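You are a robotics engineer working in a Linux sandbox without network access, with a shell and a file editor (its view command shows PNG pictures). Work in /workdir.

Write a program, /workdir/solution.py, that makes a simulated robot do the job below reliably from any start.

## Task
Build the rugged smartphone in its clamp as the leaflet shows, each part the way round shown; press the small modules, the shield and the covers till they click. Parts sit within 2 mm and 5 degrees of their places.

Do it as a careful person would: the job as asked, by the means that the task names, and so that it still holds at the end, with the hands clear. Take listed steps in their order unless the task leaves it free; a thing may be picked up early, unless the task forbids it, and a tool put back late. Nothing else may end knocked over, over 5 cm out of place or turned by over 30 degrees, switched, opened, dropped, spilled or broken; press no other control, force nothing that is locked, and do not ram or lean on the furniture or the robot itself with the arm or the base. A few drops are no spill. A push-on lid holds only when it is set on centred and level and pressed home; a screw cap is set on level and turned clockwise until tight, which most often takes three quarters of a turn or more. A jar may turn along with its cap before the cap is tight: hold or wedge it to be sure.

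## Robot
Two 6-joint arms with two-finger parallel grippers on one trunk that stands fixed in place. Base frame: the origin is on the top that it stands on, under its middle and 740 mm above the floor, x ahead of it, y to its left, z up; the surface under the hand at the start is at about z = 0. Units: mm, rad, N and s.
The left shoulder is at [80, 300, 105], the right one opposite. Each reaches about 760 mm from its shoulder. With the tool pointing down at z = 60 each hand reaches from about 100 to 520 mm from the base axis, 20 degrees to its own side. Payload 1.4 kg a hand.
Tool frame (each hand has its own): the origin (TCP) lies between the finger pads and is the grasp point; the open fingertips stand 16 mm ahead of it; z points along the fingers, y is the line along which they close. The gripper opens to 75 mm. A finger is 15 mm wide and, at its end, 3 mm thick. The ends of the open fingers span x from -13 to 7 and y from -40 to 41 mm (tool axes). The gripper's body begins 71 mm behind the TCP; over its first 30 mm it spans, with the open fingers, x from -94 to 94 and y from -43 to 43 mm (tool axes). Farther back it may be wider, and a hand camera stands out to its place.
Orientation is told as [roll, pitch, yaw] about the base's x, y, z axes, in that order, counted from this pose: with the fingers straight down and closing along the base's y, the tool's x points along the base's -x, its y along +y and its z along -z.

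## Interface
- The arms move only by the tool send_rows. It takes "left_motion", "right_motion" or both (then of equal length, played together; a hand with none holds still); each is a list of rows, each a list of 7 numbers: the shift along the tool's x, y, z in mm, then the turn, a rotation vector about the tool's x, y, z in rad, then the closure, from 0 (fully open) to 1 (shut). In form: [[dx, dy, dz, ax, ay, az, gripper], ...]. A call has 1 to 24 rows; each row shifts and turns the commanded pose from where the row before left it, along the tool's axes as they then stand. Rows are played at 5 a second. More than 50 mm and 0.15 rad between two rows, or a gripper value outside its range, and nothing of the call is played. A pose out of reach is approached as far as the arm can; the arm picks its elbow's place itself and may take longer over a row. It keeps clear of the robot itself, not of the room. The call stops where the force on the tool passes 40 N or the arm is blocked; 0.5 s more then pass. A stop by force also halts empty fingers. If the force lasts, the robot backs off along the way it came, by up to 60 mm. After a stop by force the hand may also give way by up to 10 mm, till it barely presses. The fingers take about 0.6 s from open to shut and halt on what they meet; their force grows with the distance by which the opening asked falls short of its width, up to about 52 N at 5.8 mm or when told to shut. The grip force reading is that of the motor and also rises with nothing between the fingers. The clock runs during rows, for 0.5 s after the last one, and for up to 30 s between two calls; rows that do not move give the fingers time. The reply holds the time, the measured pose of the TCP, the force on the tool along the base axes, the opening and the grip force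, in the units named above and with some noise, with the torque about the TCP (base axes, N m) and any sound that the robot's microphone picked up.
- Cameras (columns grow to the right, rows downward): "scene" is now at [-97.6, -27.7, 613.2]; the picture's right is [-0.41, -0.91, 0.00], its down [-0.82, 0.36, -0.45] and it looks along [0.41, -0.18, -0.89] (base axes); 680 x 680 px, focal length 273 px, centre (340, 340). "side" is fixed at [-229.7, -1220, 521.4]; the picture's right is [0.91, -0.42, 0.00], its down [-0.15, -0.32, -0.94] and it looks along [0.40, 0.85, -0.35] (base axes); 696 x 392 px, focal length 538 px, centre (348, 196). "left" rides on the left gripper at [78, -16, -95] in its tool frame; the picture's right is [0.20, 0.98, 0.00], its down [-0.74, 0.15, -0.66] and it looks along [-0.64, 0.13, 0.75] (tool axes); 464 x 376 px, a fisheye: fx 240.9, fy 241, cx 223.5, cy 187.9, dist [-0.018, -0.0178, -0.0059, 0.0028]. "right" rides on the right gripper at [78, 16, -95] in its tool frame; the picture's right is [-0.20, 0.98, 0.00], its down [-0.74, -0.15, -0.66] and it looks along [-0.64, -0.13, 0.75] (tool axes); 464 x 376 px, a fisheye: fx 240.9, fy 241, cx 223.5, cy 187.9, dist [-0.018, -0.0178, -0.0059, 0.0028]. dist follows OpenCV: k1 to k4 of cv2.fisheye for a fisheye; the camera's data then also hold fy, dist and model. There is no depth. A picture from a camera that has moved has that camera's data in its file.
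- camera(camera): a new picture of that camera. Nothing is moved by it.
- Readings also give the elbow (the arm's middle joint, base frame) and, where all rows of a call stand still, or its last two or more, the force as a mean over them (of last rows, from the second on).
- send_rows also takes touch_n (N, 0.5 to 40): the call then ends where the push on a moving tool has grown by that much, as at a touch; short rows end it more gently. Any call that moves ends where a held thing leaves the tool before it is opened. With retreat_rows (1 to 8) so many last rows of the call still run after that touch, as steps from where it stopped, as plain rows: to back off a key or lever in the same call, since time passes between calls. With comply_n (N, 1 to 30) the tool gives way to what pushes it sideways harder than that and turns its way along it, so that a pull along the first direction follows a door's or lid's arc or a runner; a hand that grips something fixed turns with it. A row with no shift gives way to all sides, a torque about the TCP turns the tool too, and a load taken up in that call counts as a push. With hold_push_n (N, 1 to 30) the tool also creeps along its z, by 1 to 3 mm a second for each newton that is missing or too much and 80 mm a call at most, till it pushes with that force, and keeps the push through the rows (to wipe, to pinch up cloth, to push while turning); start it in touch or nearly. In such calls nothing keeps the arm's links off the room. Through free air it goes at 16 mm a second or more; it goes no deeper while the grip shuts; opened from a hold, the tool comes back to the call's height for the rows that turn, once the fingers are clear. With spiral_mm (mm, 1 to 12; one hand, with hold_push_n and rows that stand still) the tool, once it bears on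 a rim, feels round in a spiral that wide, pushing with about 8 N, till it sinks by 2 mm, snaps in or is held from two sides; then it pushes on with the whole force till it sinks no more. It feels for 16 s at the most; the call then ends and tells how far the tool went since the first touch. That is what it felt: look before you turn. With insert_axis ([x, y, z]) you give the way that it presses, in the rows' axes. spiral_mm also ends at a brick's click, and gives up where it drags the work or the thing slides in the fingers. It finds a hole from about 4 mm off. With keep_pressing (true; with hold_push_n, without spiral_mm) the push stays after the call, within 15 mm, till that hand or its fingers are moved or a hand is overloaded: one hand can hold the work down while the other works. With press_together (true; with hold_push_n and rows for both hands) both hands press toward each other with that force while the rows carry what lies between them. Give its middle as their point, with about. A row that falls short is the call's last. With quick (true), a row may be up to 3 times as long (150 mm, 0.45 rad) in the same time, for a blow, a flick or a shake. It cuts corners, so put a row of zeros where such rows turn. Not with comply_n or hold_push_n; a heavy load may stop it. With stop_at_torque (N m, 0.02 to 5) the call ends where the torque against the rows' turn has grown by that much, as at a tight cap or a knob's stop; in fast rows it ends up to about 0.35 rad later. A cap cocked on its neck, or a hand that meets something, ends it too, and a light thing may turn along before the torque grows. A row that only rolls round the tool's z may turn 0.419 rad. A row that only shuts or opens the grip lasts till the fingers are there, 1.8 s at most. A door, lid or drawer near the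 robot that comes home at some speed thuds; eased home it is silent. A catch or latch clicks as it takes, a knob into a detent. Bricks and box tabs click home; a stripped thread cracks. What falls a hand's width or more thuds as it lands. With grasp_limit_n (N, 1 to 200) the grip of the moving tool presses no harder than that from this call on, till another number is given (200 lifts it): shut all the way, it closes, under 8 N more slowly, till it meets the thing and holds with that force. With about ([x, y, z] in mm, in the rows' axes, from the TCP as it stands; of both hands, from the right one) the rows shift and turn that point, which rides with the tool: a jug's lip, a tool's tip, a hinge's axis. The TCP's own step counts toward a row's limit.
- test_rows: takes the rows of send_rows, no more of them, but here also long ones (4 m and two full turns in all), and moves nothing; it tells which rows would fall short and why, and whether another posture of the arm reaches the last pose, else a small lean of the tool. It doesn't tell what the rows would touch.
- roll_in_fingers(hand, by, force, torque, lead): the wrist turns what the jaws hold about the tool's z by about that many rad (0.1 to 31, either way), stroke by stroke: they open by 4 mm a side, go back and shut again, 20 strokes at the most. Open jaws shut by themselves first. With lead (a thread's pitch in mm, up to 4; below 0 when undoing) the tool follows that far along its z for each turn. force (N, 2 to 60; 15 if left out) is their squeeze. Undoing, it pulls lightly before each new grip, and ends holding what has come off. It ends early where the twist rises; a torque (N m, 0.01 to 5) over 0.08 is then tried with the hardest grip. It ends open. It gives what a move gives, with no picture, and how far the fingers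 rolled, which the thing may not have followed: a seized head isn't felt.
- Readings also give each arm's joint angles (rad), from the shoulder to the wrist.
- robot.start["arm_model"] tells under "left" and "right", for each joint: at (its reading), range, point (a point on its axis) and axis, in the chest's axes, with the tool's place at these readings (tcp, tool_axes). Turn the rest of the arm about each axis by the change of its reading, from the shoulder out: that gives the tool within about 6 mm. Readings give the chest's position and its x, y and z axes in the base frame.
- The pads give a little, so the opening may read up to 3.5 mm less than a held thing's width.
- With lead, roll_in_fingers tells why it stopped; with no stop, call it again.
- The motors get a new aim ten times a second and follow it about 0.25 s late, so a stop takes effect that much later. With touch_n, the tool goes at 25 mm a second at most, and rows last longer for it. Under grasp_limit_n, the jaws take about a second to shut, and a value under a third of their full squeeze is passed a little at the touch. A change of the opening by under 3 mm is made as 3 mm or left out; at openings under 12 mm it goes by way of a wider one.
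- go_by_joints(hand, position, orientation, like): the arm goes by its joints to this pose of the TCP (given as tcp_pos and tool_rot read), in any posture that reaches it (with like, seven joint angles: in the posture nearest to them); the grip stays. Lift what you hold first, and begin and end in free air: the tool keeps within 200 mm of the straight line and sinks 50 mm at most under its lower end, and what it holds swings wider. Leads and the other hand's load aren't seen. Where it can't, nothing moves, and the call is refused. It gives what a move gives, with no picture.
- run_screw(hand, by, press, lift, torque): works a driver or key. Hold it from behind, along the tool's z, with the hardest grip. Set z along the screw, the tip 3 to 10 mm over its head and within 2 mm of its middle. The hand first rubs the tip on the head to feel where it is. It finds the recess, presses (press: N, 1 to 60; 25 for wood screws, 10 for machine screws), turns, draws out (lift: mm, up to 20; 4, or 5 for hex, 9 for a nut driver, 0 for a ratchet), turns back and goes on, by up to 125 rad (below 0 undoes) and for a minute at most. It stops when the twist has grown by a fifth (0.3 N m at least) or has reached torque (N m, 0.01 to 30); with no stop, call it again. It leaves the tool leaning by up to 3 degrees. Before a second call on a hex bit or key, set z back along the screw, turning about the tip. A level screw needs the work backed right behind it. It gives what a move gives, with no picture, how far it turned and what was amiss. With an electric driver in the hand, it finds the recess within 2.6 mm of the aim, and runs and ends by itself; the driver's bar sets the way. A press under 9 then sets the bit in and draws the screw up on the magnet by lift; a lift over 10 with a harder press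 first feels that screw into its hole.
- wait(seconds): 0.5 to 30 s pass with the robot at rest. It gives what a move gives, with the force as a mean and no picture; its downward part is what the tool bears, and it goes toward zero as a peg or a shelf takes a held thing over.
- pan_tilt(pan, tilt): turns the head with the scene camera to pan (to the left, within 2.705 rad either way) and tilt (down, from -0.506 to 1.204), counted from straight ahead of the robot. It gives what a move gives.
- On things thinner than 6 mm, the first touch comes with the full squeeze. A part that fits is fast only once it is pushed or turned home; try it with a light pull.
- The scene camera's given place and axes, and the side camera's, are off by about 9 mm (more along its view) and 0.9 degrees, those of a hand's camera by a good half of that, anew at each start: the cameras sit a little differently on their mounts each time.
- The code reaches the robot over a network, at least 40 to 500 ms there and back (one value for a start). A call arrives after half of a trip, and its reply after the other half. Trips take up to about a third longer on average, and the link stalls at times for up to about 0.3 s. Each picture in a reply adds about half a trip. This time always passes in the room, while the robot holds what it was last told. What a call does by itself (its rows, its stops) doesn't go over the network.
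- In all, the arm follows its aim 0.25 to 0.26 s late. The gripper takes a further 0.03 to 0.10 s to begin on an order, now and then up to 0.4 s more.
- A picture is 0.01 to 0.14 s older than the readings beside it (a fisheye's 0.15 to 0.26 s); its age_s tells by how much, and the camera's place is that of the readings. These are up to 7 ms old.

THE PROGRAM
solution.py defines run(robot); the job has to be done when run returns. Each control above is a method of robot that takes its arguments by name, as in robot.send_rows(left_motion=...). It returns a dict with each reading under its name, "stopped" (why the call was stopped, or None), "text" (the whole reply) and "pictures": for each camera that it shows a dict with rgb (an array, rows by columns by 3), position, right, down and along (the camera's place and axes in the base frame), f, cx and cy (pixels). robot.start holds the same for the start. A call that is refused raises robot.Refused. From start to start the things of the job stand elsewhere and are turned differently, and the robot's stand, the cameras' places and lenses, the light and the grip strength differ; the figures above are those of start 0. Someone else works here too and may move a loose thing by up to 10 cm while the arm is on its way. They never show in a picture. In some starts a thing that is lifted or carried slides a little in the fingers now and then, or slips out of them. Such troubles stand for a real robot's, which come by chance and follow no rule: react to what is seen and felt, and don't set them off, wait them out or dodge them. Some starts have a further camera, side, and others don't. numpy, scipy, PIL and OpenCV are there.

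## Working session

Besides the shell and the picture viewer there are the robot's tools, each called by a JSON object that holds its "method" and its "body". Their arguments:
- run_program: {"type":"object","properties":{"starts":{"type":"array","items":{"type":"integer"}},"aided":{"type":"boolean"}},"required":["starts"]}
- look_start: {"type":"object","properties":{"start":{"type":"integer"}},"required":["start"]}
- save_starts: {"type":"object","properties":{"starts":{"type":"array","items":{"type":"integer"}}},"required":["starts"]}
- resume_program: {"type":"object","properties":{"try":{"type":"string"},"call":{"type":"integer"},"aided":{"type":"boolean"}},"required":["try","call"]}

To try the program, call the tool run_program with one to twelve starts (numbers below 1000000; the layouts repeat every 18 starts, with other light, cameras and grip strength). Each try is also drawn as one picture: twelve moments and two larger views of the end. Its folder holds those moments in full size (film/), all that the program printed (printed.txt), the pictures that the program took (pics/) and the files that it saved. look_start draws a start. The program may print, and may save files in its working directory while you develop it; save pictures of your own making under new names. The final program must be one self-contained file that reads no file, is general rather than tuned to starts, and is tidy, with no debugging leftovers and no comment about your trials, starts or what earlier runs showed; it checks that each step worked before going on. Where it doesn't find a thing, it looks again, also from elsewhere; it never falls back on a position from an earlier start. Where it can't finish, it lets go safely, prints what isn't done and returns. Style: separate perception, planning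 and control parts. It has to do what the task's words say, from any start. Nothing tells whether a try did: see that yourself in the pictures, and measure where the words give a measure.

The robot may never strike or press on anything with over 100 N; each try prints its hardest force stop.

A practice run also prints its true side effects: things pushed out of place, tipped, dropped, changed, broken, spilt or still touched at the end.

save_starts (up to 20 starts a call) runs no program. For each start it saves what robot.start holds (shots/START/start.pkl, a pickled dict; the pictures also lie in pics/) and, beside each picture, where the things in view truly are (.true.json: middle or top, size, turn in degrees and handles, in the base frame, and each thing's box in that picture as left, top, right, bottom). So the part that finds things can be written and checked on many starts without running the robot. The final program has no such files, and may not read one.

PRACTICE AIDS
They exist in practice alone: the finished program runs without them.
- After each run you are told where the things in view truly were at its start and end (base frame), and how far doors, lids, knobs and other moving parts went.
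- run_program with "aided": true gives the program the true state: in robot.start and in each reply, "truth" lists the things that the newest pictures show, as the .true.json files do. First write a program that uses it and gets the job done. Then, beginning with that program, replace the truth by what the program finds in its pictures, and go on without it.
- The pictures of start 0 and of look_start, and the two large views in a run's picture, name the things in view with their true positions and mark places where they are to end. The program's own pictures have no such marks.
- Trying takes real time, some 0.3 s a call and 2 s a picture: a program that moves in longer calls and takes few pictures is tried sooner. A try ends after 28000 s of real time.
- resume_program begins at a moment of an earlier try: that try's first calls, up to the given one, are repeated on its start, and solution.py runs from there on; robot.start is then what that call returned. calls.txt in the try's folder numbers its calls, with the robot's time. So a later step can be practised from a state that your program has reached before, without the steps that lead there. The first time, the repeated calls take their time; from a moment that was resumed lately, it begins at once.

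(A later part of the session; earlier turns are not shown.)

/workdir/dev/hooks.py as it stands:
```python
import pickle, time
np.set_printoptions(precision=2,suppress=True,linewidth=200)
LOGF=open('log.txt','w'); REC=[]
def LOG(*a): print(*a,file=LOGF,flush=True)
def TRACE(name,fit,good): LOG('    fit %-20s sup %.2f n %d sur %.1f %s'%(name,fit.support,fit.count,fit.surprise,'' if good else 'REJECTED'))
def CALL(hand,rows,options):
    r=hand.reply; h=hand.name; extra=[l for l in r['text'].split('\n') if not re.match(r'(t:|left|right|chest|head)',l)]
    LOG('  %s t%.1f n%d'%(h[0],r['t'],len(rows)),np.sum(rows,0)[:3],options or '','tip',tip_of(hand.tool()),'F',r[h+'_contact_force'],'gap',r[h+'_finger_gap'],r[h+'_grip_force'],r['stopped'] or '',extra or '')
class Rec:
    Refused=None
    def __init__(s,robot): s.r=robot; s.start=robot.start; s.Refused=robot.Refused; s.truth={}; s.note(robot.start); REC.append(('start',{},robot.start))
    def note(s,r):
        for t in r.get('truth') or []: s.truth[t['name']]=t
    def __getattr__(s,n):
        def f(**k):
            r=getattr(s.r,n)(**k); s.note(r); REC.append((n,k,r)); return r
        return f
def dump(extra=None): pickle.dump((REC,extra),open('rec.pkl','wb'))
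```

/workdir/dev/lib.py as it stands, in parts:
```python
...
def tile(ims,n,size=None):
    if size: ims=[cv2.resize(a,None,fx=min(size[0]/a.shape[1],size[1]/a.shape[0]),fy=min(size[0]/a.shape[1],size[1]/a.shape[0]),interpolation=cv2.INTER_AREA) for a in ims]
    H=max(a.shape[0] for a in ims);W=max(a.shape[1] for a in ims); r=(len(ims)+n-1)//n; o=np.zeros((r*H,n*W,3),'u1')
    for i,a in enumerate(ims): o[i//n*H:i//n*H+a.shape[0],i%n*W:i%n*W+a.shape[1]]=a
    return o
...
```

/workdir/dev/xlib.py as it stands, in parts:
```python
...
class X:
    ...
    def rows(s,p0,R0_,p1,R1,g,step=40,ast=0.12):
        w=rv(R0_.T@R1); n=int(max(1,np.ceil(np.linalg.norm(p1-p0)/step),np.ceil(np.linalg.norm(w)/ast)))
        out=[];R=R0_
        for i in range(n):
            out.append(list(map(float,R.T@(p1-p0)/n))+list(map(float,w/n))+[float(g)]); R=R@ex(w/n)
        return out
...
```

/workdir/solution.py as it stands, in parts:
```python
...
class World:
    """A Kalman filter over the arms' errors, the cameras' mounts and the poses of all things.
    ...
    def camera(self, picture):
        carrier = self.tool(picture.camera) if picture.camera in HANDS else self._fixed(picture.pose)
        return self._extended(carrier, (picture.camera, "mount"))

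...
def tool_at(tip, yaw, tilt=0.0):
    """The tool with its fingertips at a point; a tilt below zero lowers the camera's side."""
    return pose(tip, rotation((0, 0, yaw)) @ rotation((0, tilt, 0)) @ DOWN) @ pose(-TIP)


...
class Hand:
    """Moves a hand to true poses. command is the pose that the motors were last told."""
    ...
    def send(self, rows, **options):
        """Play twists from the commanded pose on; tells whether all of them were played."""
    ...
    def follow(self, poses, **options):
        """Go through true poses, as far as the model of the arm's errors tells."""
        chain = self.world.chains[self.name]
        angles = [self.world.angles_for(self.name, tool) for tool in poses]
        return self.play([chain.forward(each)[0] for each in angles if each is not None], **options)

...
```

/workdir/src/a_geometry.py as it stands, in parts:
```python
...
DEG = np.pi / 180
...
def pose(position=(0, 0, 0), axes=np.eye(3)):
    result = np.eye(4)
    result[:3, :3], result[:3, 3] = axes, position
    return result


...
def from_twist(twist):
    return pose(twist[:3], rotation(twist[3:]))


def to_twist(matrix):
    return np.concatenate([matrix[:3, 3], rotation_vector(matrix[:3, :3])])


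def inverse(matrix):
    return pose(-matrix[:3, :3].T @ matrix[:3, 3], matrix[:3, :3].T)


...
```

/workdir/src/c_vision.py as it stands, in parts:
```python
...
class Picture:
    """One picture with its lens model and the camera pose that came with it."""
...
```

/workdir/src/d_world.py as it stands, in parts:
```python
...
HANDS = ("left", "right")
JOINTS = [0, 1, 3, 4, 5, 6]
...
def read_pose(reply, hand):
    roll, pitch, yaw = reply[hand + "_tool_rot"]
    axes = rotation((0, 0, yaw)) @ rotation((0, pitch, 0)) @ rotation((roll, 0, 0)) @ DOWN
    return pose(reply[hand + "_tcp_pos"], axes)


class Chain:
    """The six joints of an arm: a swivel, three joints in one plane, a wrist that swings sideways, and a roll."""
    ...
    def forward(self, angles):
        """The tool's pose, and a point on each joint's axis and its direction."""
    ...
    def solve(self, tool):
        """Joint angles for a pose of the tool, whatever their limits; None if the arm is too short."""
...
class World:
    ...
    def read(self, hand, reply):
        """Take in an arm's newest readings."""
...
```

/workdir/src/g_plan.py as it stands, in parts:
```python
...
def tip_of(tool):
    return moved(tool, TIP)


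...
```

View /workdir/dev/v/z0.png

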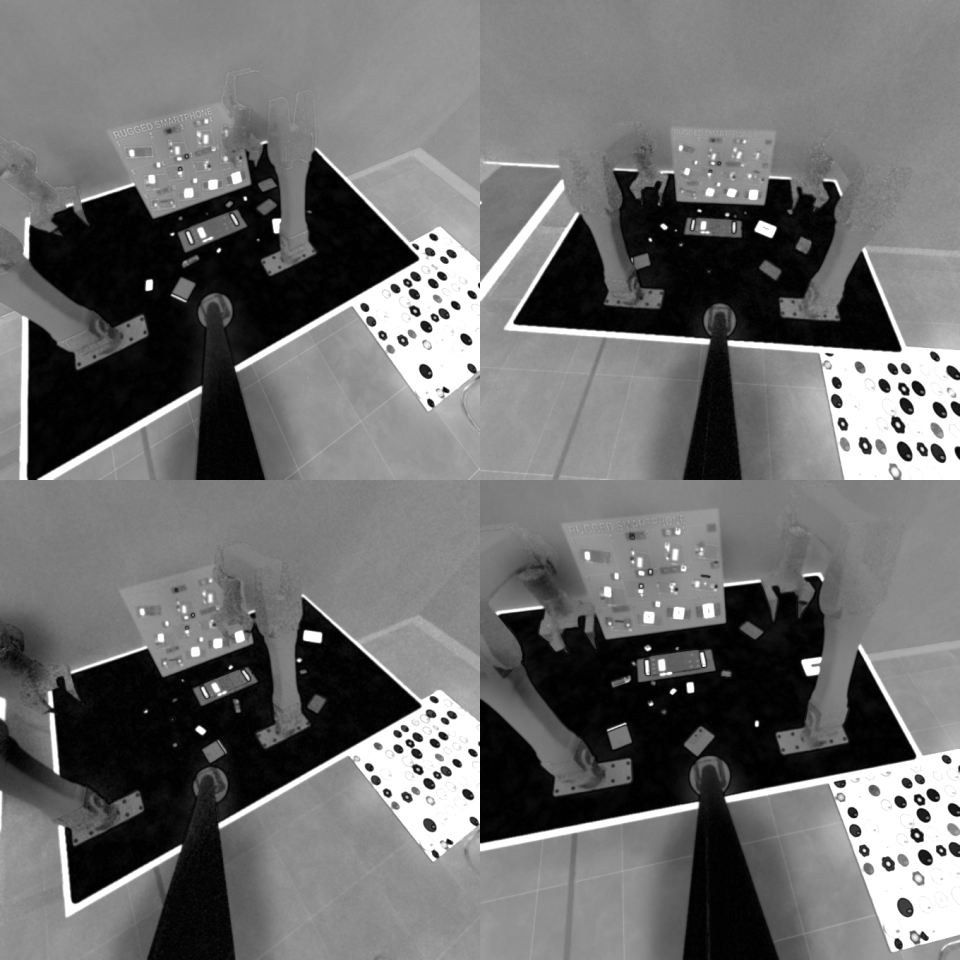

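```bash
cd /workdir && for r in 012_start12 012_start15; do grep -E "^(TOUCH|INHAND|PART)" runs/$r/log.txt | awk '/^PART/{printf "\n%s %s %s: ",$2,$3,$4} /^TOUCH/{printf "T %s %.1f F%s ",$2,$3,$6} /^INHAND/{sub(/.*tip in part/,"");printf "%s",$0}'; done; cat > dev/t16.py <<'E'
exec(open('/workdir/dev/lib.py').read())
X=[];Y=[]
for run in ('012_start12','012_start15','010_start1','010_start2'):
    R,V=pickle.load(open(f'/workdir/runs/{run}/rec.pkl','rb')); st=R[0][2]; ch={h:Chain(st,h) for h in HANDS}; cmd={h:read_pose(st,h) for h in HANDS}; ok={h:True for h in HANDS}
    for n,k,r in R[1:]:
        if n!='send_rows': continue
        for h in HANDS:
            if h+'_motion' not in k: continue
            if r['stopped'] or 'out of reach' in r['text']: cmd[h]=read_pose(r,h); ok[h]=True; continue
            if 'hold_push_n' in k: ok[h]=False
            for row in k[h+'_motion']: cmd[h]=cmd[h]@from_twist(np.array(row[:6]))
            if not ok[h]: continue
            q=ch[h].solve(read_pose(r,h)); qc=ch[h].solve(cmd[h])
            if q is None or qc is None: continue
            T,P,A=ch[h].forward(q); F=np.array(r[h+'_contact_force']); M=np.array(r[h+'_torque'])
            tau=np.einsum('jc,jc->j',A,np.cross((T[:3,3]-P)/1000,F)+M); X.append(qc-q); Y.append(tau)
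X=np.array(X);Y=np.array(Y); print(len(X))
for j in range(6):
    a=np.polyfit(X[:,j],Y[:,j],1); print(j,a,'corr %.2f'%np.corrcoef(X[:,j],Y[:,j])[0,1],'dq mean/std deg',X[:,j].mean()/DEG,X[:,j].std()/DEG,'tau std',Y[:,j].std())
E
OMP_NUM_THREADS=1 python dev/t16.py
```

```text
large black camera: T left -0.7 F4.7]  [ 0.38 -0.12  4.89] gap 14.8 16
small teal camera: T right -0.1 F2.3]  [-0.16 -0.83  4.67] gap 8.9 10
white earpiece left: T left 0.1 F3.4]  [-0.36 -0.58  2.87] gap 10.8 12
gold camera left: T left 1.3 F6.0]  [0.47 0.23 3.95] gap 12.0 13
green main board:  [ 0.26 -3.53  0.76] gap 16.1 17
copper shield left: T left 0.4 F5.7]  [-0.81  0.19  1.83] gap 19.9 21
red headphone jack: T right 1.5 F6.5]  [-0.58  0.64  4.76] gap 6.8 8
blue charging module:  [ 0.08 -0.19  5.82] gap 13.9 15
loudspeaker right ('x',: T right -0.0 F3.7]  [-0.37  0.32  3.55] gap 35.1 36
silver buzzer right:  [-1.33 -0.29 10.07] gap 0.0 20
yellow card reader: T right 0.3 F4.4]  [ 0.51 -0.    3.75] gap 14.8 16
silver battery right:  [ 0.56 -0.2   4.21] gap 63.5 64
black camera cover:  [-14.51   0.1    8.5 ] gap 21.1 21
orange battery door:  [-0.18 -0.2   8.1 ] gap 42.9 44
large black camera: T left 0.9 F1.9]  [0.34 0.26 3.97] gap 14.8 16
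small teal camera: T left 1.2 F10.5]  [-0.33 -0.34  4.4 ] gap 8.8 10
white earpiece left: T left 4.7 F10.9]  [-1.24  0.32  4.42] gap 0.0 12
gold camera left: T left -1.0 F4.0]  [0.19 0.26 4.83] gap 12.0 13
green main board:  [ 0.2  -3.28  2.8 ] gap 16.0 17
copper shield left: T left 0.0 F7.9]  [ 0.45 -0.32  3.95] gap 19.6 21
red headphone jack: T left -0.2 F5.1]  [0.12 0.24 3.66] gap 6.8 8
blue charging module: T left -1.5 F3.8]  [-0.24 -0.13  3.45] gap 14.0 15
loudspeaker right ('x',: T right 1.5 F7.0]  [-0.42  0.14  4.82] gap 34.8 36
silver buzzer right: T right -1.4 F3.9]  [-0.58  0.13  3.72] gap 8.8 10
yellow card reader: T left -0.9 F4.4]  [-0.32  0.17  3.34] gap 14.8 16
silver battery left: T left -0.5 F3.8]  [0.05 0.09 4.77] gap 63.2 64
grey speaker cover:  [-1.06 -0.74  8.43] gap 23.2 22
orange battery door:  [ 0.23 -0.59  9.62] gap 16.8 181237
0 [-4.   -0.01] corr -0.07 dq mean/std deg -0.05190829034365678 0.2505588815803653 tau std 0.2458747775018965
1 [-61.99  -0.19] corr -0.81 dq mean/std deg -0.07332140983535647 1.043788564739008 tau std 1.3875156864412397
2 [-40.64  -0.22] corr -0.46 dq mean/std deg -0.12157718352875703 0.825487501186643 tau std 1.276914936567027
3 [-2.92 -0.01] corr -0.06 dq mean/std deg 0.16995385698922053 0.9612210461524681 tau std 0.8180585028108398
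4 [-8.5  -0.01] corr -0.61 dq mean/std deg -0.20601295973225603 0.5723480594041912 tau std 0.13914011247487937
5 [-3.32 -0.01] corr -0.17 dq mean/std deg -0.04627575846068474 0.3448536079584083 tau std 0.11791836871256381
```

```bash
cd /workdir && for r in 012_start12 012_start15; do grep -E "^(SPIRAL|PRESS|ERR|PART|FINAL)|spiral_mm" runs/$r/log.txt | awk '/^PART/{f=($2~/green|copper|orange|grey/)||($2=="silver"&&$3=="battery")||($2=="black")} f' | sed -E "s/\{'hold_push.*insert_axis[^}]*\}//; s/stopped in row 2 \((left|right) hand\): //; s/; the commanded pose is now the measured one//; s/\['chest.*'head pan[^']*'//; s/\{'name.*'centre'/c/; s/'size[^]]*\]//; s/ +/ /g; s/\[ /[/g; s/\[?.stops so far.*//; s/.the (left|right) tool went since the first touch/went/" | cut -c1-150 | grep -v "^ [lr] t" ; done
```

```text
PART green main board left ('x', 0, -4, 17, 3.5) 1 0.0 0
ERR [-0.19 -0.05 3.96 -0.08 0.19 -0.15]
SPIRAL [1.68 -1.11 -1.04 -0.52 -0.72 -0.2 ] None ]
ERR [0.56 -2.06 1.83 -0.72 -0.4 -0.14]
FINAL green main board 0 False [-0.1 0.1 -0.01 0.48 0.53 0.8 ] c: [375.0, -7.0, 22.0], , 'yaw': -90.0, 'tilt': 0, 'foot_top_z': [18.0, 25.0]}
PART copper shield left ('x', 0, 0, 21, 2.5) 3 0.0 1
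ERR [0.29 -0.08 4.53 0.2 -0. 0.11]
SPIRAL [1.8 -0.93 -0.27 -0.59 -0.31 -0.94] None ]
PRESS 20 [0.16 -1.37 1.71 0.95 -2.22 -0.79] True
ERR [-1.35 -0.71 1.88 1.36 -1.95 -0.69]
FINAL copper shield 0 True [-0. -0.01 -0. 0. 0. -0. ] c: [368.0, -7.0, 24.0], , 'yaw': 89.0, 'tilt': 0, 'foot_top_z': [21.0, 27.0]}
PART silver battery right ('y', 0, 0, 64, 4.5) 2 0.15 0
ERR [0.04 0.55 4.04 -0.12 0.15 -0.18]
SPIRAL [-2.39 1.37 -1.66 2.32 -0.49 0.7 ] None ]
ERR [-0.34 2.34 1.21 2.55 -0.72 0.56]
FINAL silver battery 0 False [-0.42 3.65 0.39 1.89 0.73 0.19] c: [379.0, -53.0, 24.0], , 'yaw': -90.0, 'tilt': 2, 'foot_top_z': [18.0, 29.0]}
PART black camera cover right ('x', -14, 0, 21, 9.0) 1 0.0 0
ERR [-0.12 -0.29 4.99 -0.06 0.06 -0.28]
SPIRAL [-0.37 0.24 -0.14 0.74 1.09 -0.38] it sank and bears again, or is held from two sides , 'heard: snap', 'stopped in row 2 (right hand): it sank 
ERR [-0.04 0.17 0.18 0.87 1.26 -0.36]
FINAL black camera cover 0 True [-0. 0. 0. -0. 0. -0.] c: [375.0, 4.0, 28.0], , 'yaw': -91.0, 'tilt': 0, 'foot_top_z': [21.0, 35.0]}
PART orange battery door right ('y', 0, 0, 44, 9.0) 2 0.0 0
ERR [0.01 0.46 5.05 0.14 -0.01 0.02]
SPIRAL [-1.36 -1.13 4.13 -2.62 2.18 0.26] None ]
PRESS 20 [2.58 2.75 5.91 0.05 2.14 -0.09] False
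PRESS 30 [0.53 5.69 0.58 3.16 3.67 -0.35] False
ERR [-1.01 5.09 1.19 3.14 3.96 -0.34]
ERR [-0.12 0.25 4.96 0.23 0.19 0.06]
SPIRAL [-0.06 1.19 -0.08 0.9 0.64 0.61] None , 
PRESS 20 [-0.9 0.04 4.66 2.62 2.11 0.44] False
PRESS 30 [3.81 -8.05 3.23 4.66 1.9 0.7 ] True
ERR [3.3 -9.18 3.38 4.49 1.97 0.74]
FINAL orange battery door 1 True [-1.26 0.7 -0.33 1.29 -0.39 -0.74] c: [375.0, -53.0, 28.0], , 'yaw': -90.0, 'tilt': 0, 'foot_top_z': [21.0, 35.0]}
PART green main board left ('x', 0, -4, 17, 3.5) 1 0.0 0
ERR [-0.16 -0.31 4.61 0.23 -0.08 -0.06]
SPIRAL [0.62 0.29 -2.28 -0.25 -0.03 -0.44] None ]
ERR [-0.1 -0.18 0.35 -0.49 -0.1 -0.4 ]
FINAL green main board 0 False [-0.07 -0.26 0.04 0.41 0.62 -0.38] c: [375.0, 93.0, 22.0], , 'yaw': -90.0, 'tilt': 0, 'foot_top_z': [18.0, 25.0]}
PART copper shield left ('x', 0, 0, 21, 2.5) 1 0.0 0
ERR [-0.15 0.07 3.8 -0.08 0.12 0.08]
SPIRAL [1.15 1.1 -1.57 0.64 -0.37 -0.11] None ]
PRESS 20 [-0.6 -1.91 -1.12 1.09 -0.66 -0.26] True
ERR [-0.38 -2.13 -0.52 1.03 -0.78 -0.2 ]
FINAL copper shield 0 True [-0.01 -0. -0. -0. -0. -0. ] c: [365.0, 93.0, 25.0], , 'yaw': -90.0, 'tilt': 2, 'foot_top_z': [21.0, 29.0]}
PART silver battery left ('y', 0, 0, 64, 4.5) 0 0.0 0
ERR [-0.08 -0.09 3.15 0.2 -0. 0.06]
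SPIRAL [-0.17 0.78 -1.99 0.28 -0.9 0.12] None ]
ERR [0.26 -0.17 -0.01 0.16 -0.96 0.11]
FINAL silver battery 0 False [0. -0. 0. -0. -0. 0.] c: [375.0, 47.0, 23.0], , 'yaw': -90.0, 'tilt': 0, 'foot_top_z': [18.0, 27.0]}
PART grey speaker cover right ('x', 0, 0, 22, 9.0) 1 0.0 0
ERR [-0.25 0.15 3.8 0.23 0.11 -0.03]
SPIRAL [-1.52 -1.26 -0.7 1.2 2.05 0.49] None ]
PRESS 20 [-1.28 -1.11 4.51 2.71 3.99 0.37] False
PRESS 30 [0.43 -2.26 2.93 4.5 6.54 0.14] False
ERR [1.47 -1.1 4.12 4.72 6.49 0.01]
ERR [0.14 0.29 4.1 0.01 -0.05 0.09]
SPIRAL [-1.7 -0.73 -0.71 1.41 0.25 -0.58] None ]
PRESS 20 [-0.33 -0.81 4.51 3.19 1.97 -0.55] False
PRESS 30 [0.59 -1.71 2.59 5.41 3.94 -0.53] False
ERR [1.42 -0.89 2.98 5.55 3.82 -0.57]
ERR [-0.38 -0.03 3.8 0.03 0.07 0.03]
SPIRAL [-1.27 -1.09 0.29 0.51 0.07 -0.88] None ]
PRESS 20 [-0.7 -0.11 1.08 2.48 1.51 -0.86] True
ERR [0.14 -0.4 0.81 -0.62 -0.88 -1.04]
FINAL grey speaker cover 2 True [0.27 -0.4 0.4 -0.35 -0.73 -0.93] c: [375.0, -7.0, 28.0], , 'yaw': -90.0, 'tilt': 0, 'foot_top_z': [21.0, 35.0]}
PART orange battery door right ('x', 0, 0, 18, 9.0) 3 -0.12 1
ERR [0.01 0.17 4.72 -0.13 0.02 0.03]
SPIRAL [-0.25 -0.27 2.18 -0.31 2.89 0.34] it sank and bears again, or is held from two sides , 'stopped in row 2 (right hand): it sank and bears again
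PRESS 20 [-1.11 -0.93 3.77 1.16 4.95 0.41] False
PRESS 30 [-2.29 -0.07 -3.29 3.24 7.97 0.48] False
ERR [-2.29 -0.07 -3.3 3.24 7.97 0.48]
ERR [0.4 -0.25 2.72 0.14 0.01 -0.05]
SPIRAL [-2.11 0.28 -2.27 2.61 2.94 0.02] None ]
PRESS 20 [-1.36 0.92 -0.48 4.53 4.56 0.19] False
PRESS 30 [-1.41 1.35 0.7 6.84 7.77 0.29] False
ERR [-1.4 1.33 1.03 6.85 7.78 0.45]
ERR [0.39 0.15 3.5 0.1 -0.06 -0.2 ]
SPIRAL [-2.08 0.14 -3. 2.63 2.53 0.16] None ]
PRESS 20 [-1.94 0.26 -1.67 4.21 4.36 0.63] False
PRESS 30 [-2.79 0.07 -5.96 6.16 6.76 0.75] False
ERR [-2.79 0.08 -5.97 6.17 6.76 0.75]
FINAL orange battery door 2 False [0.08 -0.13 -0.3 0.51 0.25 0.41] c: [375.0, 47.0, 28.0], , 'yaw': 90.0, 'tilt': 0, 'foot_top_z': [21.0, 35.0]}
```

```bash
cd /workdir && cat > dev/t17.py <<'E'
exec(open('/workdir/dev/lib.py').read())
for run in ('012_start12','012_start15'):
    R,V=pickle.load(open(f'/workdir/runs/{run}/rec.pkl','rb')); st=R[0][2]; M={h:inverse(read_pose(st,h))@Picture(st['pictures'][h]).pose for h in HANDS}; last=st; D=[]; Z=[]; prev=st; dt=[]
    for n,k,r in R[1:]:
        if n=='send_rows':
            h='left' if 'left_motion' in k else 'right'; rows=np.array(k[h+'_motion'])
            if len(rows)==1 and not rows[0,:6].any(): Z.append(np.r_[tip_of(read_pose(r,h))-tip_of(read_pose(last,h)),'grasp_limit_n' in k])
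            last=r; big=len(rows)>3
        if n=='camera':
            h=k['camera']; T=Picture(r['pictures'][h]).pose@inverse(M[h]); D.append(np.r_[tip_of(T)-tip_of(read_pose(last,h)),big,r['pictures'][h]['age_s']])
    D=np.array(D); e=np.linalg.norm(D[:,:3],axis=1); print(run,'after long',np.percentile(e[D[:,3]>0],[50,90,100]),'after short',np.percentile(e[D[:,3]==0],[50,90,100]),D[:,4].mean())
    Z=np.array(Z); print(Z[Z[:,3]>0,:3].T.round(1))
E
OMP_NUM_THREADS=1 python dev/t17.py
```

```text
012_start12 after long [0.93 1.87 2.25] after short [0.78 2.04 2.77] 0.2277517730496454
[[ 0.5  0.5 -1.1  0.1 -0.7  0.8 -0.2  0.6 -0.   0.8 -1.3 -0.1  0.8  1. ]
 [-0.   0.4 -0.4  0.  -0.4  0.9 -0.6  0.5  0.5  0.7 -0.5 -0.2  0.   1. ]
 [ 1.   0.6 -1.4  0.5 -1.2 -0.5  0.6  1.1 -0.5  5.   0.3  0.3  0.2  0.4]]
012_start15 after long [0.74 1.9  2.96] after short [0.75 2.03 3.36] 0.2046493506493507
[[ 0.5 -0.4  0.1 -0.1 -0.1  0.6 -0.7 -0.2  0.1  0.5  0.6  1.6 -0.1  0.8]
 [ 0.1 -0.2 -0.6 -0.2  0.1 -0.6  0.9  0.5  0.2 -0.4  0.7  0.1 -0.2  0.6]
 [ 0.2  0.  -0.5  1.  -0.5  1.2  0.  -0.7  0.5  0.2 -0.1  0.9 -0.7  0.1]]
```

```bash
cd /workdir && cat > dev/e9.py <<'E'
def run(robot):
    w=World(robot.start); H=Hand(robot,w,'left'); h='left'; M=inverse(read_pose(robot.start,h))@Picture(robot.start['pictures'][h]).pose
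    for tip in ((300,330,70),(520,330,70)):
        H.follow([tool_at(tip,0.1,-0.1)])
        for i in range(5):
            if i in (1,2): H.send([np.r_[np.random.randn(3),0,0,0]])
            if i==3: H.send([np.zeros(6)])
            if i==4: H.send([np.r_[np.random.randn(3),0,0,0],np.zeros(6),np.zeros(6),np.zeros(6)])
            a=tip_of(read_pose(H.reply,h)); t=H.reply['t']; LOG('move',i,'lag',a-tip_of(H.command))
            if i==2:
                for k in range(3): LOG('   pic',tip_of(Picture(robot.camera(camera=h)['pictures'][h]).pose@inverse(M))-a)
            for k in range(4):
                r=robot.wait(seconds=0.5); LOG('   %.2f'%(r['t']-t),tip_of(read_pose(r,h))-a)
E
cat src/[a-h]_*.py dev/hooks.py dev/e9.py > solution.py
```

```text
(no output)
```

{"method": "run_program", "body": {"starts": [1], "aided": true}}

```text
start 1: the program ran to its end; ended at 53 s after 56 calls; force stops 0; side effects: none; picture: runs/013_start1/film.png
truly, at the start (base frame, mm): green main board middle [128.0, 168.0, 4.0], turned 86.0 degrees; silver battery middle [303.0, 325.0, 5.0], turned 86.0 degrees; large black camera middle [377.0, 208.0, 4.0], turned -62.0 degrees; gold camera middle [219.0, 167.0, 4.0], turned 7.0 degrees; small teal camera middle [385.0, 63.0, 4.0], turned 86.0 degrees; white earpiece middle [298.0, 137.0, 4.0], turned 38.0 degrees; loudspeaker middle [179.0, 75.0, 4.0], turned 15.0 degrees; blue charging module middle [272.0, -253.0, 4.0], turned -155.0 degrees; yellow card reader middle [220.0, -312.0, 3.0], turned -167.0 degrees; silver buzzer middle [170.0, -59.0, 3.0], turned 61.0 degrees; red headphone jack middle [359.0, 23.0, 4.0], turned 16.0 degrees; black camera cover middle [311.0, -165.0, 7.0], turned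 8.0 degrees; grey speaker cover middle [324.0, -372.0, 7.0], turned 87.0 degrees; orange battery door middle [187.0, -231.0, 7.0], turned 131.0 degrees; copper shield middle [199.0, 293.0, 3.0], turned 34.0 degrees; leaflet middle [524.0, 0.0, 133.0], turned -90.0 degrees
truly, at the end (base frame, mm): green main board middle [128.0, 168.0, 4.0], turned 86.0 degrees; silver battery middle [303.0, 325.0, 5.0], turned 86.0 degrees; large black camera middle [377.0, 208.0, 4.0], turned -62.0 degrees; gold camera middle [219.0, 167.0, 4.0], turned 7.0 degrees; loudspeaker middle [179.0, 75.0, 4.0], turned 15.0 degrees; blue charging module middle [272.0, -253.0, 4.0], turned -155.0 degrees; yellow card reader middle [220.0, -312.0, 3.0], turned -167.0 degrees; silver buzzer middle [170.0, -59.0, 3.0], turned 61.0 degrees; red headphone jack middle [359.0, 23.0, 4.0], turned 16.0 degrees; black camera cover middle [311.0, -165.0, 7.0], turned 8.0 degrees; grey speaker cover middle [324.0, -372.0, 7.0], turned 87.0 degrees; orange battery door middle [187.0, -231.0, 7.0], turned 131.0 degrees; copper shield middle [199.0, 293.0, 3.0], turned 34.0 degrees; leaflet middle [524.0, 0.0, 133.0], turned -90.0 degrees
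```

```bash
cd /workdir && grep -v "^  l t" runs/013_start1/log.txt | tr -s ' ' | awk '/^move/{printf "\n%s |",$0;next}{printf "%s",$0}'
```

```text
move 0 lag [1.02 0.49 0.76] | 1.00 [-0.14 -0.17 -0. ] 2.10 [-0.14 -0.17 -0. ] 3.10 [-0.14 -0.17 -0.1 ] 4.20 [-0.24 -0.17 -0.1 ]
move 1 lag [-1.07 0.49 -1.08] | 1.10 [0. 0. 0.] 2.10 [0. 0. 0.] 3.20 [0. 0. 0.1] 4.30 [0.1 0. 0.1]
move 2 lag [-1.02 0.33 -0.96] | pic [-0. -0.19 -0.26] pic [-0. -0.19 -0.26] pic [-0. -0.19 -0.26] 1.30 [0. 0. 0.] 2.30 [0. 0. 0.1] 3.40 [0.3 0. 0.1] 4.40 [0.3 0. 0.1]
move 3 lag [-0.72 0.33 -0.86] | 1.00 [0. 0. 0.] 2.10 [-0.1 0.2 0.1] 3.20 [0. 0.1 0.1] 4.20 [0.1 0.1 0.1]
move 4 lag [-0.61 0.29 0.04] | 1.20 [0. 0. 0.] 2.20 [0. 0. 0.] 3.30 [0. 0. 0.] 4.30 [0.03 0. 0. ]
move 0 lag [-1.35 1.08 -1.53] | 1.00 [ 1.41 -0.39 2.2 ] 2.10 [ 1.41 -0.39 2.2 ] 3.20 [ 1.41 -0.49 2.2 ] 4.20 [ 1.41 -0.49 2.2 ]
move 1 lag [-0.46 0.61 0.99] | 1.00 [-0. -0.1 0. ] 2.10 [-0. -0.1 0. ] 3.10 [ 0.1 -0.1 0. ] 4.20 [ 0.1 -0.1 0. ]
move 2 lag [-0.51 0.25 -0.36] | pic [ 0.14 -0.27 -0.56] pic [ 0.14 -0.27 -0.56] pic [ 0.13 -0.27 -0.67] 1.40 [ 0. 0. -0.2] 2.50 [ 0. 0. -0.2] 3.70 [ 0. 0. -0.2] 4.70 [ 0. 0. -0.2]
move 3 lag [-0.61 0.25 -0.56] | 1.00 [0. 0. 0.] 2.10 [0. 0. 0.] 3.10 [ 0. 0. -0.1] 4.20 [ 0. 0. -0.1]
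move 4 lag [-0.11 0.48 -1.13] | 1.10 [0. 0. 0.] 2.10 [ 0. -0.1 0. ] 3.20 [-0.1 -0.1 0. ] 4.20 [-0.1 -0.1 0. ]
```

```bash
cd /workdir && cat > dev/t17.py <<'E'
exec(open('/workdir/dev/lib.py').read())
for run in ('012_start12',):
    R,V=pickle.load(open(f'/workdir/runs/{run}/rec.pkl','rb')); st=R[0][2]; M={h:inverse(read_pose(st,h))@Picture(st['pictures'][h]).pose for h in HANDS}; last=st; ch={h:Chain(st,h) for h in HANDS}; c=0
    for i,(n,k,r) in enumerate(R[1:]):
        if n=='send_rows': last=r; big=len(list(k.values())[0])
        if n=='camera':
            h=k['camera']; T=Picture(r['pictures'][h]).pose@inverse(M[h]); A=read_pose(last,h); d=to_twist(inverse(A)@T); c+=1
            if 8<c<42: print(i,h[0],big,d[:3],d[3:]/DEG,'dq',(ch[h].solve(T)-ch[h].solve(A))/DEG,last[h+'_finger_gap'])
E
OMP_NUM_THREADS=1 python dev/t17.py
```

```text
21 l 10 [ 0.1  -0.05 -0.06] [ 0.1  -0.05  0.04] dq [-0.03 -0.07  0.09 -0.07 -0.1  -0.07] 28.3
23 l 1 [ 0.15  0.16 -0.17] [ 0.03  0.02 -0.08] dq [-0.04 -0.03  0.01  0.03 -0.03  0.03] 28.3
28 l 1 [-0.26 -0.13 -0.27] [ 0.06 -0.05  0.05] dq [-0.   -0.   -0.07  0.02 -0.05 -0.05] 28.3
38 l 1 [ 0.3  -0.07  0.05] [0.12 0.03 0.07] dq [-0.03 -0.04  0.08 -0.01 -0.12 -0.1 ] 14.8
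40 l 1 [ 0.14 -0.46  0.13] [ 0.12 -0.02  0.03] dq [ 0.02 -0.05  0.1  -0.08 -0.12 -0.01] 14.8
42 l 18 [-0.23 -1.12 -0.2 ] [ 0.11 -0.06 -0.01] dq [ 0.07 -0.17  0.23 -0.03 -0.12  0.08] 14.8
51 l 1 [-0.09 -0.56 -0.25] [ 0.02 -0.09 -0.01] dq [ 0.02 -0.18  0.24 -0.11 -0.08  0.04] 14.8
55 l 1 [-0.02 -0.88 -0.09] [ 0.06 -0.08  0.04] dq [ 0.04 -0.23  0.38 -0.15 -0.11  0.  ] 14.8
60 l 1 [-0.2  -1.02  0.03] [ 0.04 -0.05  0.01] dq [ 0.08 -0.2   0.35 -0.16 -0.06  0.07] 14.8
63 l 1 [-0.76 -0.93 -1.24] [ 0.07 -0.16  0.06] dq [ 0.09 -0.14 -0.07  0.15 -0.16  0.03] 19.9
66 r 16 [ 2.12 -0.74  0.27] [ 0.1  -0.06 -0.01] dq [0.39 0.01 0.03 0.06 0.05 0.38] 22.2
68 r 1 [ 1.79 -0.78  0.44] [ 0.08 -0.05 -0.03] dq [ 0.33 -0.    0.1  -0.01  0.04  0.3 ] 22.2
76 r 1 [ 2.11 -1.1   0.24] [ 0.1  -0.06 -0.13] dq [ 0.39 -0.05  0.11  0.04  0.05  0.26] 22.2
87 r 1 [ 1.52 -0.79  0.05] [ 0.03 -0.04 -0.02] dq [ 0.29 -0.09  0.13 -0.01  0.04  0.27] 8.9
89 r 1 [ 1.57 -0.65  0.01] [ 0.05 -0.06 -0.06] dq [ 0.3  -0.05  0.05  0.04  0.05  0.24] 8.9
91 r 20 [-0.12  0.1   0.33] [-0.    0.06 -0.05] dq [-0.01  0.12 -0.12  0.05 -0.04 -0.07] 8.9
94 r 1 [ 0.07 -0.14  0.58] [ 0.02 -0.02 -0.11] dq [ 0.01 -0.04  0.2  -0.16  0.03 -0.09] 8.9
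100 r 1 [ 0.03 -0.16  0.12] [ 0.02 -0.02 -0.  ] dq [-0.   -0.05  0.11 -0.06  0.03 -0.  ] 8.9
104 r 2 [0.25 0.21 0.63] [ 0.07  0.   -0.08] dq [ 0.07  0.07  0.01 -0.04  0.05 -0.02] 8.9
107 r 1 [0.03 0.28 0.38] [ 0.02 -0.01 -0.05] dq [ 0.04  0.07 -0.03 -0.03  0.02 -0.01] 13.9
110 l 9 [-0.37  0.62 -0.18] [ 0.08 -0.01 -0.05] dq [-0.13 -0.09  0.11 -0.06 -0.05 -0.08] 23.9
112 l 1 [-0.55  0.48  0.14] [0.07 0.05 0.07] dq [-0.13  0.03 -0.   -0.04 -0.09 -0.2 ] 23.9
123 l 1 [-0.4   0.59 -0.09] [ 0.11 -0.04  0.07] dq [-0.12 -0.11  0.14 -0.13 -0.05 -0.19] 23.9
131 l 1 [-0.59  0.63  0.09] [0.07 0.08 0.01] dq [-0.17  0.04 -0.02  0.   -0.1  -0.17] 10.8
133 l 1 [ 0.11  0.1  -0.08] [ 0.04 -0.06  0.1 ] dq [ 0.01 -0.09  0.11 -0.09  0.   -0.09] 10.8
135 l 13 [0.01 0.27 0.13] [ 0.2  -0.05 -0.02] dq [-0.07 -0.24  0.41 -0.34 -0.12 -0.04] 10.8
137 l 1 [ 0.79 -0.39  0.21] [ 0.04 -0.01  0.  ] dq [ 0.1  -0.13  0.26 -0.16 -0.02  0.1 ] 10.8
144 l 1 [-0.11 -0.01 -0.07] [0.06 0.03 0.02] dq [-0.03  0.01 -0.03  0.   -0.06 -0.05] 10.8
154 l 1 [0.21 0.06 0.2 ] [ 0.08 -0.05  0.05] dq [ 0.   -0.13  0.25 -0.21 -0.03 -0.04] 10.8
157 l 1 [ 0.38  0.12 -0.3 ] [ 0.11 -0.01 -0.01] dq [-0.01 -0.18  0.23 -0.12 -0.08 -0.  ] 16.0
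160 l 15 [ 0.72 -0.57  0.02] [0.16 0.   0.05] dq [ 0.07 -0.15  0.18 -0.09 -0.15  0.02] 24.9
162 l 1 [ 0.52 -0.77  0.05] [0.07 0.05 0.  ] dq [ 0.12 -0.02  0.04  0.   -0.09  0.11] 24.9
168 l 1 [ 0.5  -0.55 -0.04] [0.12 0.03 0.02] dq [ 0.06 -0.07  0.08 -0.02 -0.13  0.04] 24.9
```

```bash
cd /workdir && cat > dev/t17.py <<'E'
exec(open('/workdir/dev/lib.py').read())
for run in ('012_start12','012_start15'):
  R,V=pickle.load(open(f'/workdir/runs/{run}/rec.pkl','rb')); st=R[0][2]; M={h:inverse(read_pose(st,h))@Picture(st['pictures'][h]).pose for h in HANDS}; ch={h:Chain(st,h) for h in HANDS}
  for H in HANDS:
    last=st; S=[]
    for i,(n,k,r) in enumerate(R[1:]):
        if n=='send_rows': last=r
        if n=='camera' and k['camera']==H:
            h=H; C=Picture(r['pictures'][h]).pose; A=read_pose(last,h); K=ch[h].forward(np.array(last[h+'_joint angles'])[JOINTS])[0]; S.append((A,C,K))
    A,C,K=[np.array(x) for x in zip(*S)]
    def reg(P,Q,name):
        d=P[:,:3,3]-Q[:,:3,3]; X=np.concatenate([Q[:,:3,:3],np.tile(np.eye(3),(len(d),1,1))],2).reshape(-1,6); y=d.ravel()
        x0=np.linalg.lstsq(X[:,:3],y,rcond=None)[0]; x=np.linalg.lstsq(X,y,rcond=None)[0]
        X2=np.concatenate([X,np.einsum('ij,nk->nijk',np.eye(3),Q[:,:3,3]/300).reshape(-1,9)],1); x2=np.linalg.lstsq(X2,y,rcond=None)[0]
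        print(run,H,name,'const',(y-X[:,:3]@x0).reshape(-1,3).std(0),'+base',(y-X@x).reshape(-1,3).std(0),x[3:],'+lin',(y-X2@x2).reshape(-1,3).std(0))
    reg(C,A,'cam-tcp'); reg(C,K,'cam-fk '); reg(A,K,'tcp-fk ')
E
OMP_NUM_THREADS=1 python dev/t17.py
```

```text
012_start12 left cam-tcp const [0.33 0.39 0.27] +base [0.21 0.26 0.26] [-0.64  0.47  0.37] +lin [0.21 0.26 0.26]
012_start12 left cam-fk  const [0.34 0.49 0.31] +base [0.26 0.29 0.28] [-0.88  0.33  0.37] +lin [0.26 0.28 0.28]
012_start12 left tcp-fk  const [0.29 0.3  0.29] +base [0.28 0.28 0.28] [-0.27 -0.14 -0.08] +lin [0.27 0.26 0.27]
012_start12 right cam-tcp const [0.57 0.46 0.22] +base [0.32 0.28 0.21] [0.43 1.34 1.58] +lin [0.31 0.28 0.21]
012_start12 right cam-fk  const [0.58 0.39 0.29] +base [0.32 0.28 0.28] [0.22 1.23 2.16] +lin [0.31 0.27 0.28]
012_start12 right tcp-fk  const [0.23 0.27 0.3 ] +base [0.22 0.26 0.3 ] [-0.22 -0.1   0.56] +lin [0.22 0.26 0.3 ]
012_start15 left cam-tcp const [0.35 0.38 0.21] +base [0.24 0.29 0.21] [-0.53  0.53  0.64] +lin [0.24 0.29 0.2 ]
012_start15 left cam-fk  const [0.35 0.36 0.23] +base [0.27 0.32 0.23] [-0.33  0.5   0.76] +lin [0.27 0.31 0.23]
012_start15 left tcp-fk  const [0.27 0.23 0.24] +base [0.25 0.23 0.24] [ 0.21 -0.03  0.28] +lin [0.24 0.22 0.23]
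012_start15 right cam-tcp const [0.68 0.43 0.28] +base [0.39 0.29 0.26] [0.64 1.08 1.19] +lin [0.38 0.29 0.26]
012_start15 right cam-fk  const [0.68 0.49 0.33] +base [0.37 0.36 0.32] [0.84 1.05 0.9 ] +lin [0.37 0.35 0.31]
012_start15 right tcp-fk  const [0.24 0.29 0.26] +base [0.23 0.28 0.26] [ 0.21 -0.06 -0.32] +lin [0.22 0.27 0.24]
```

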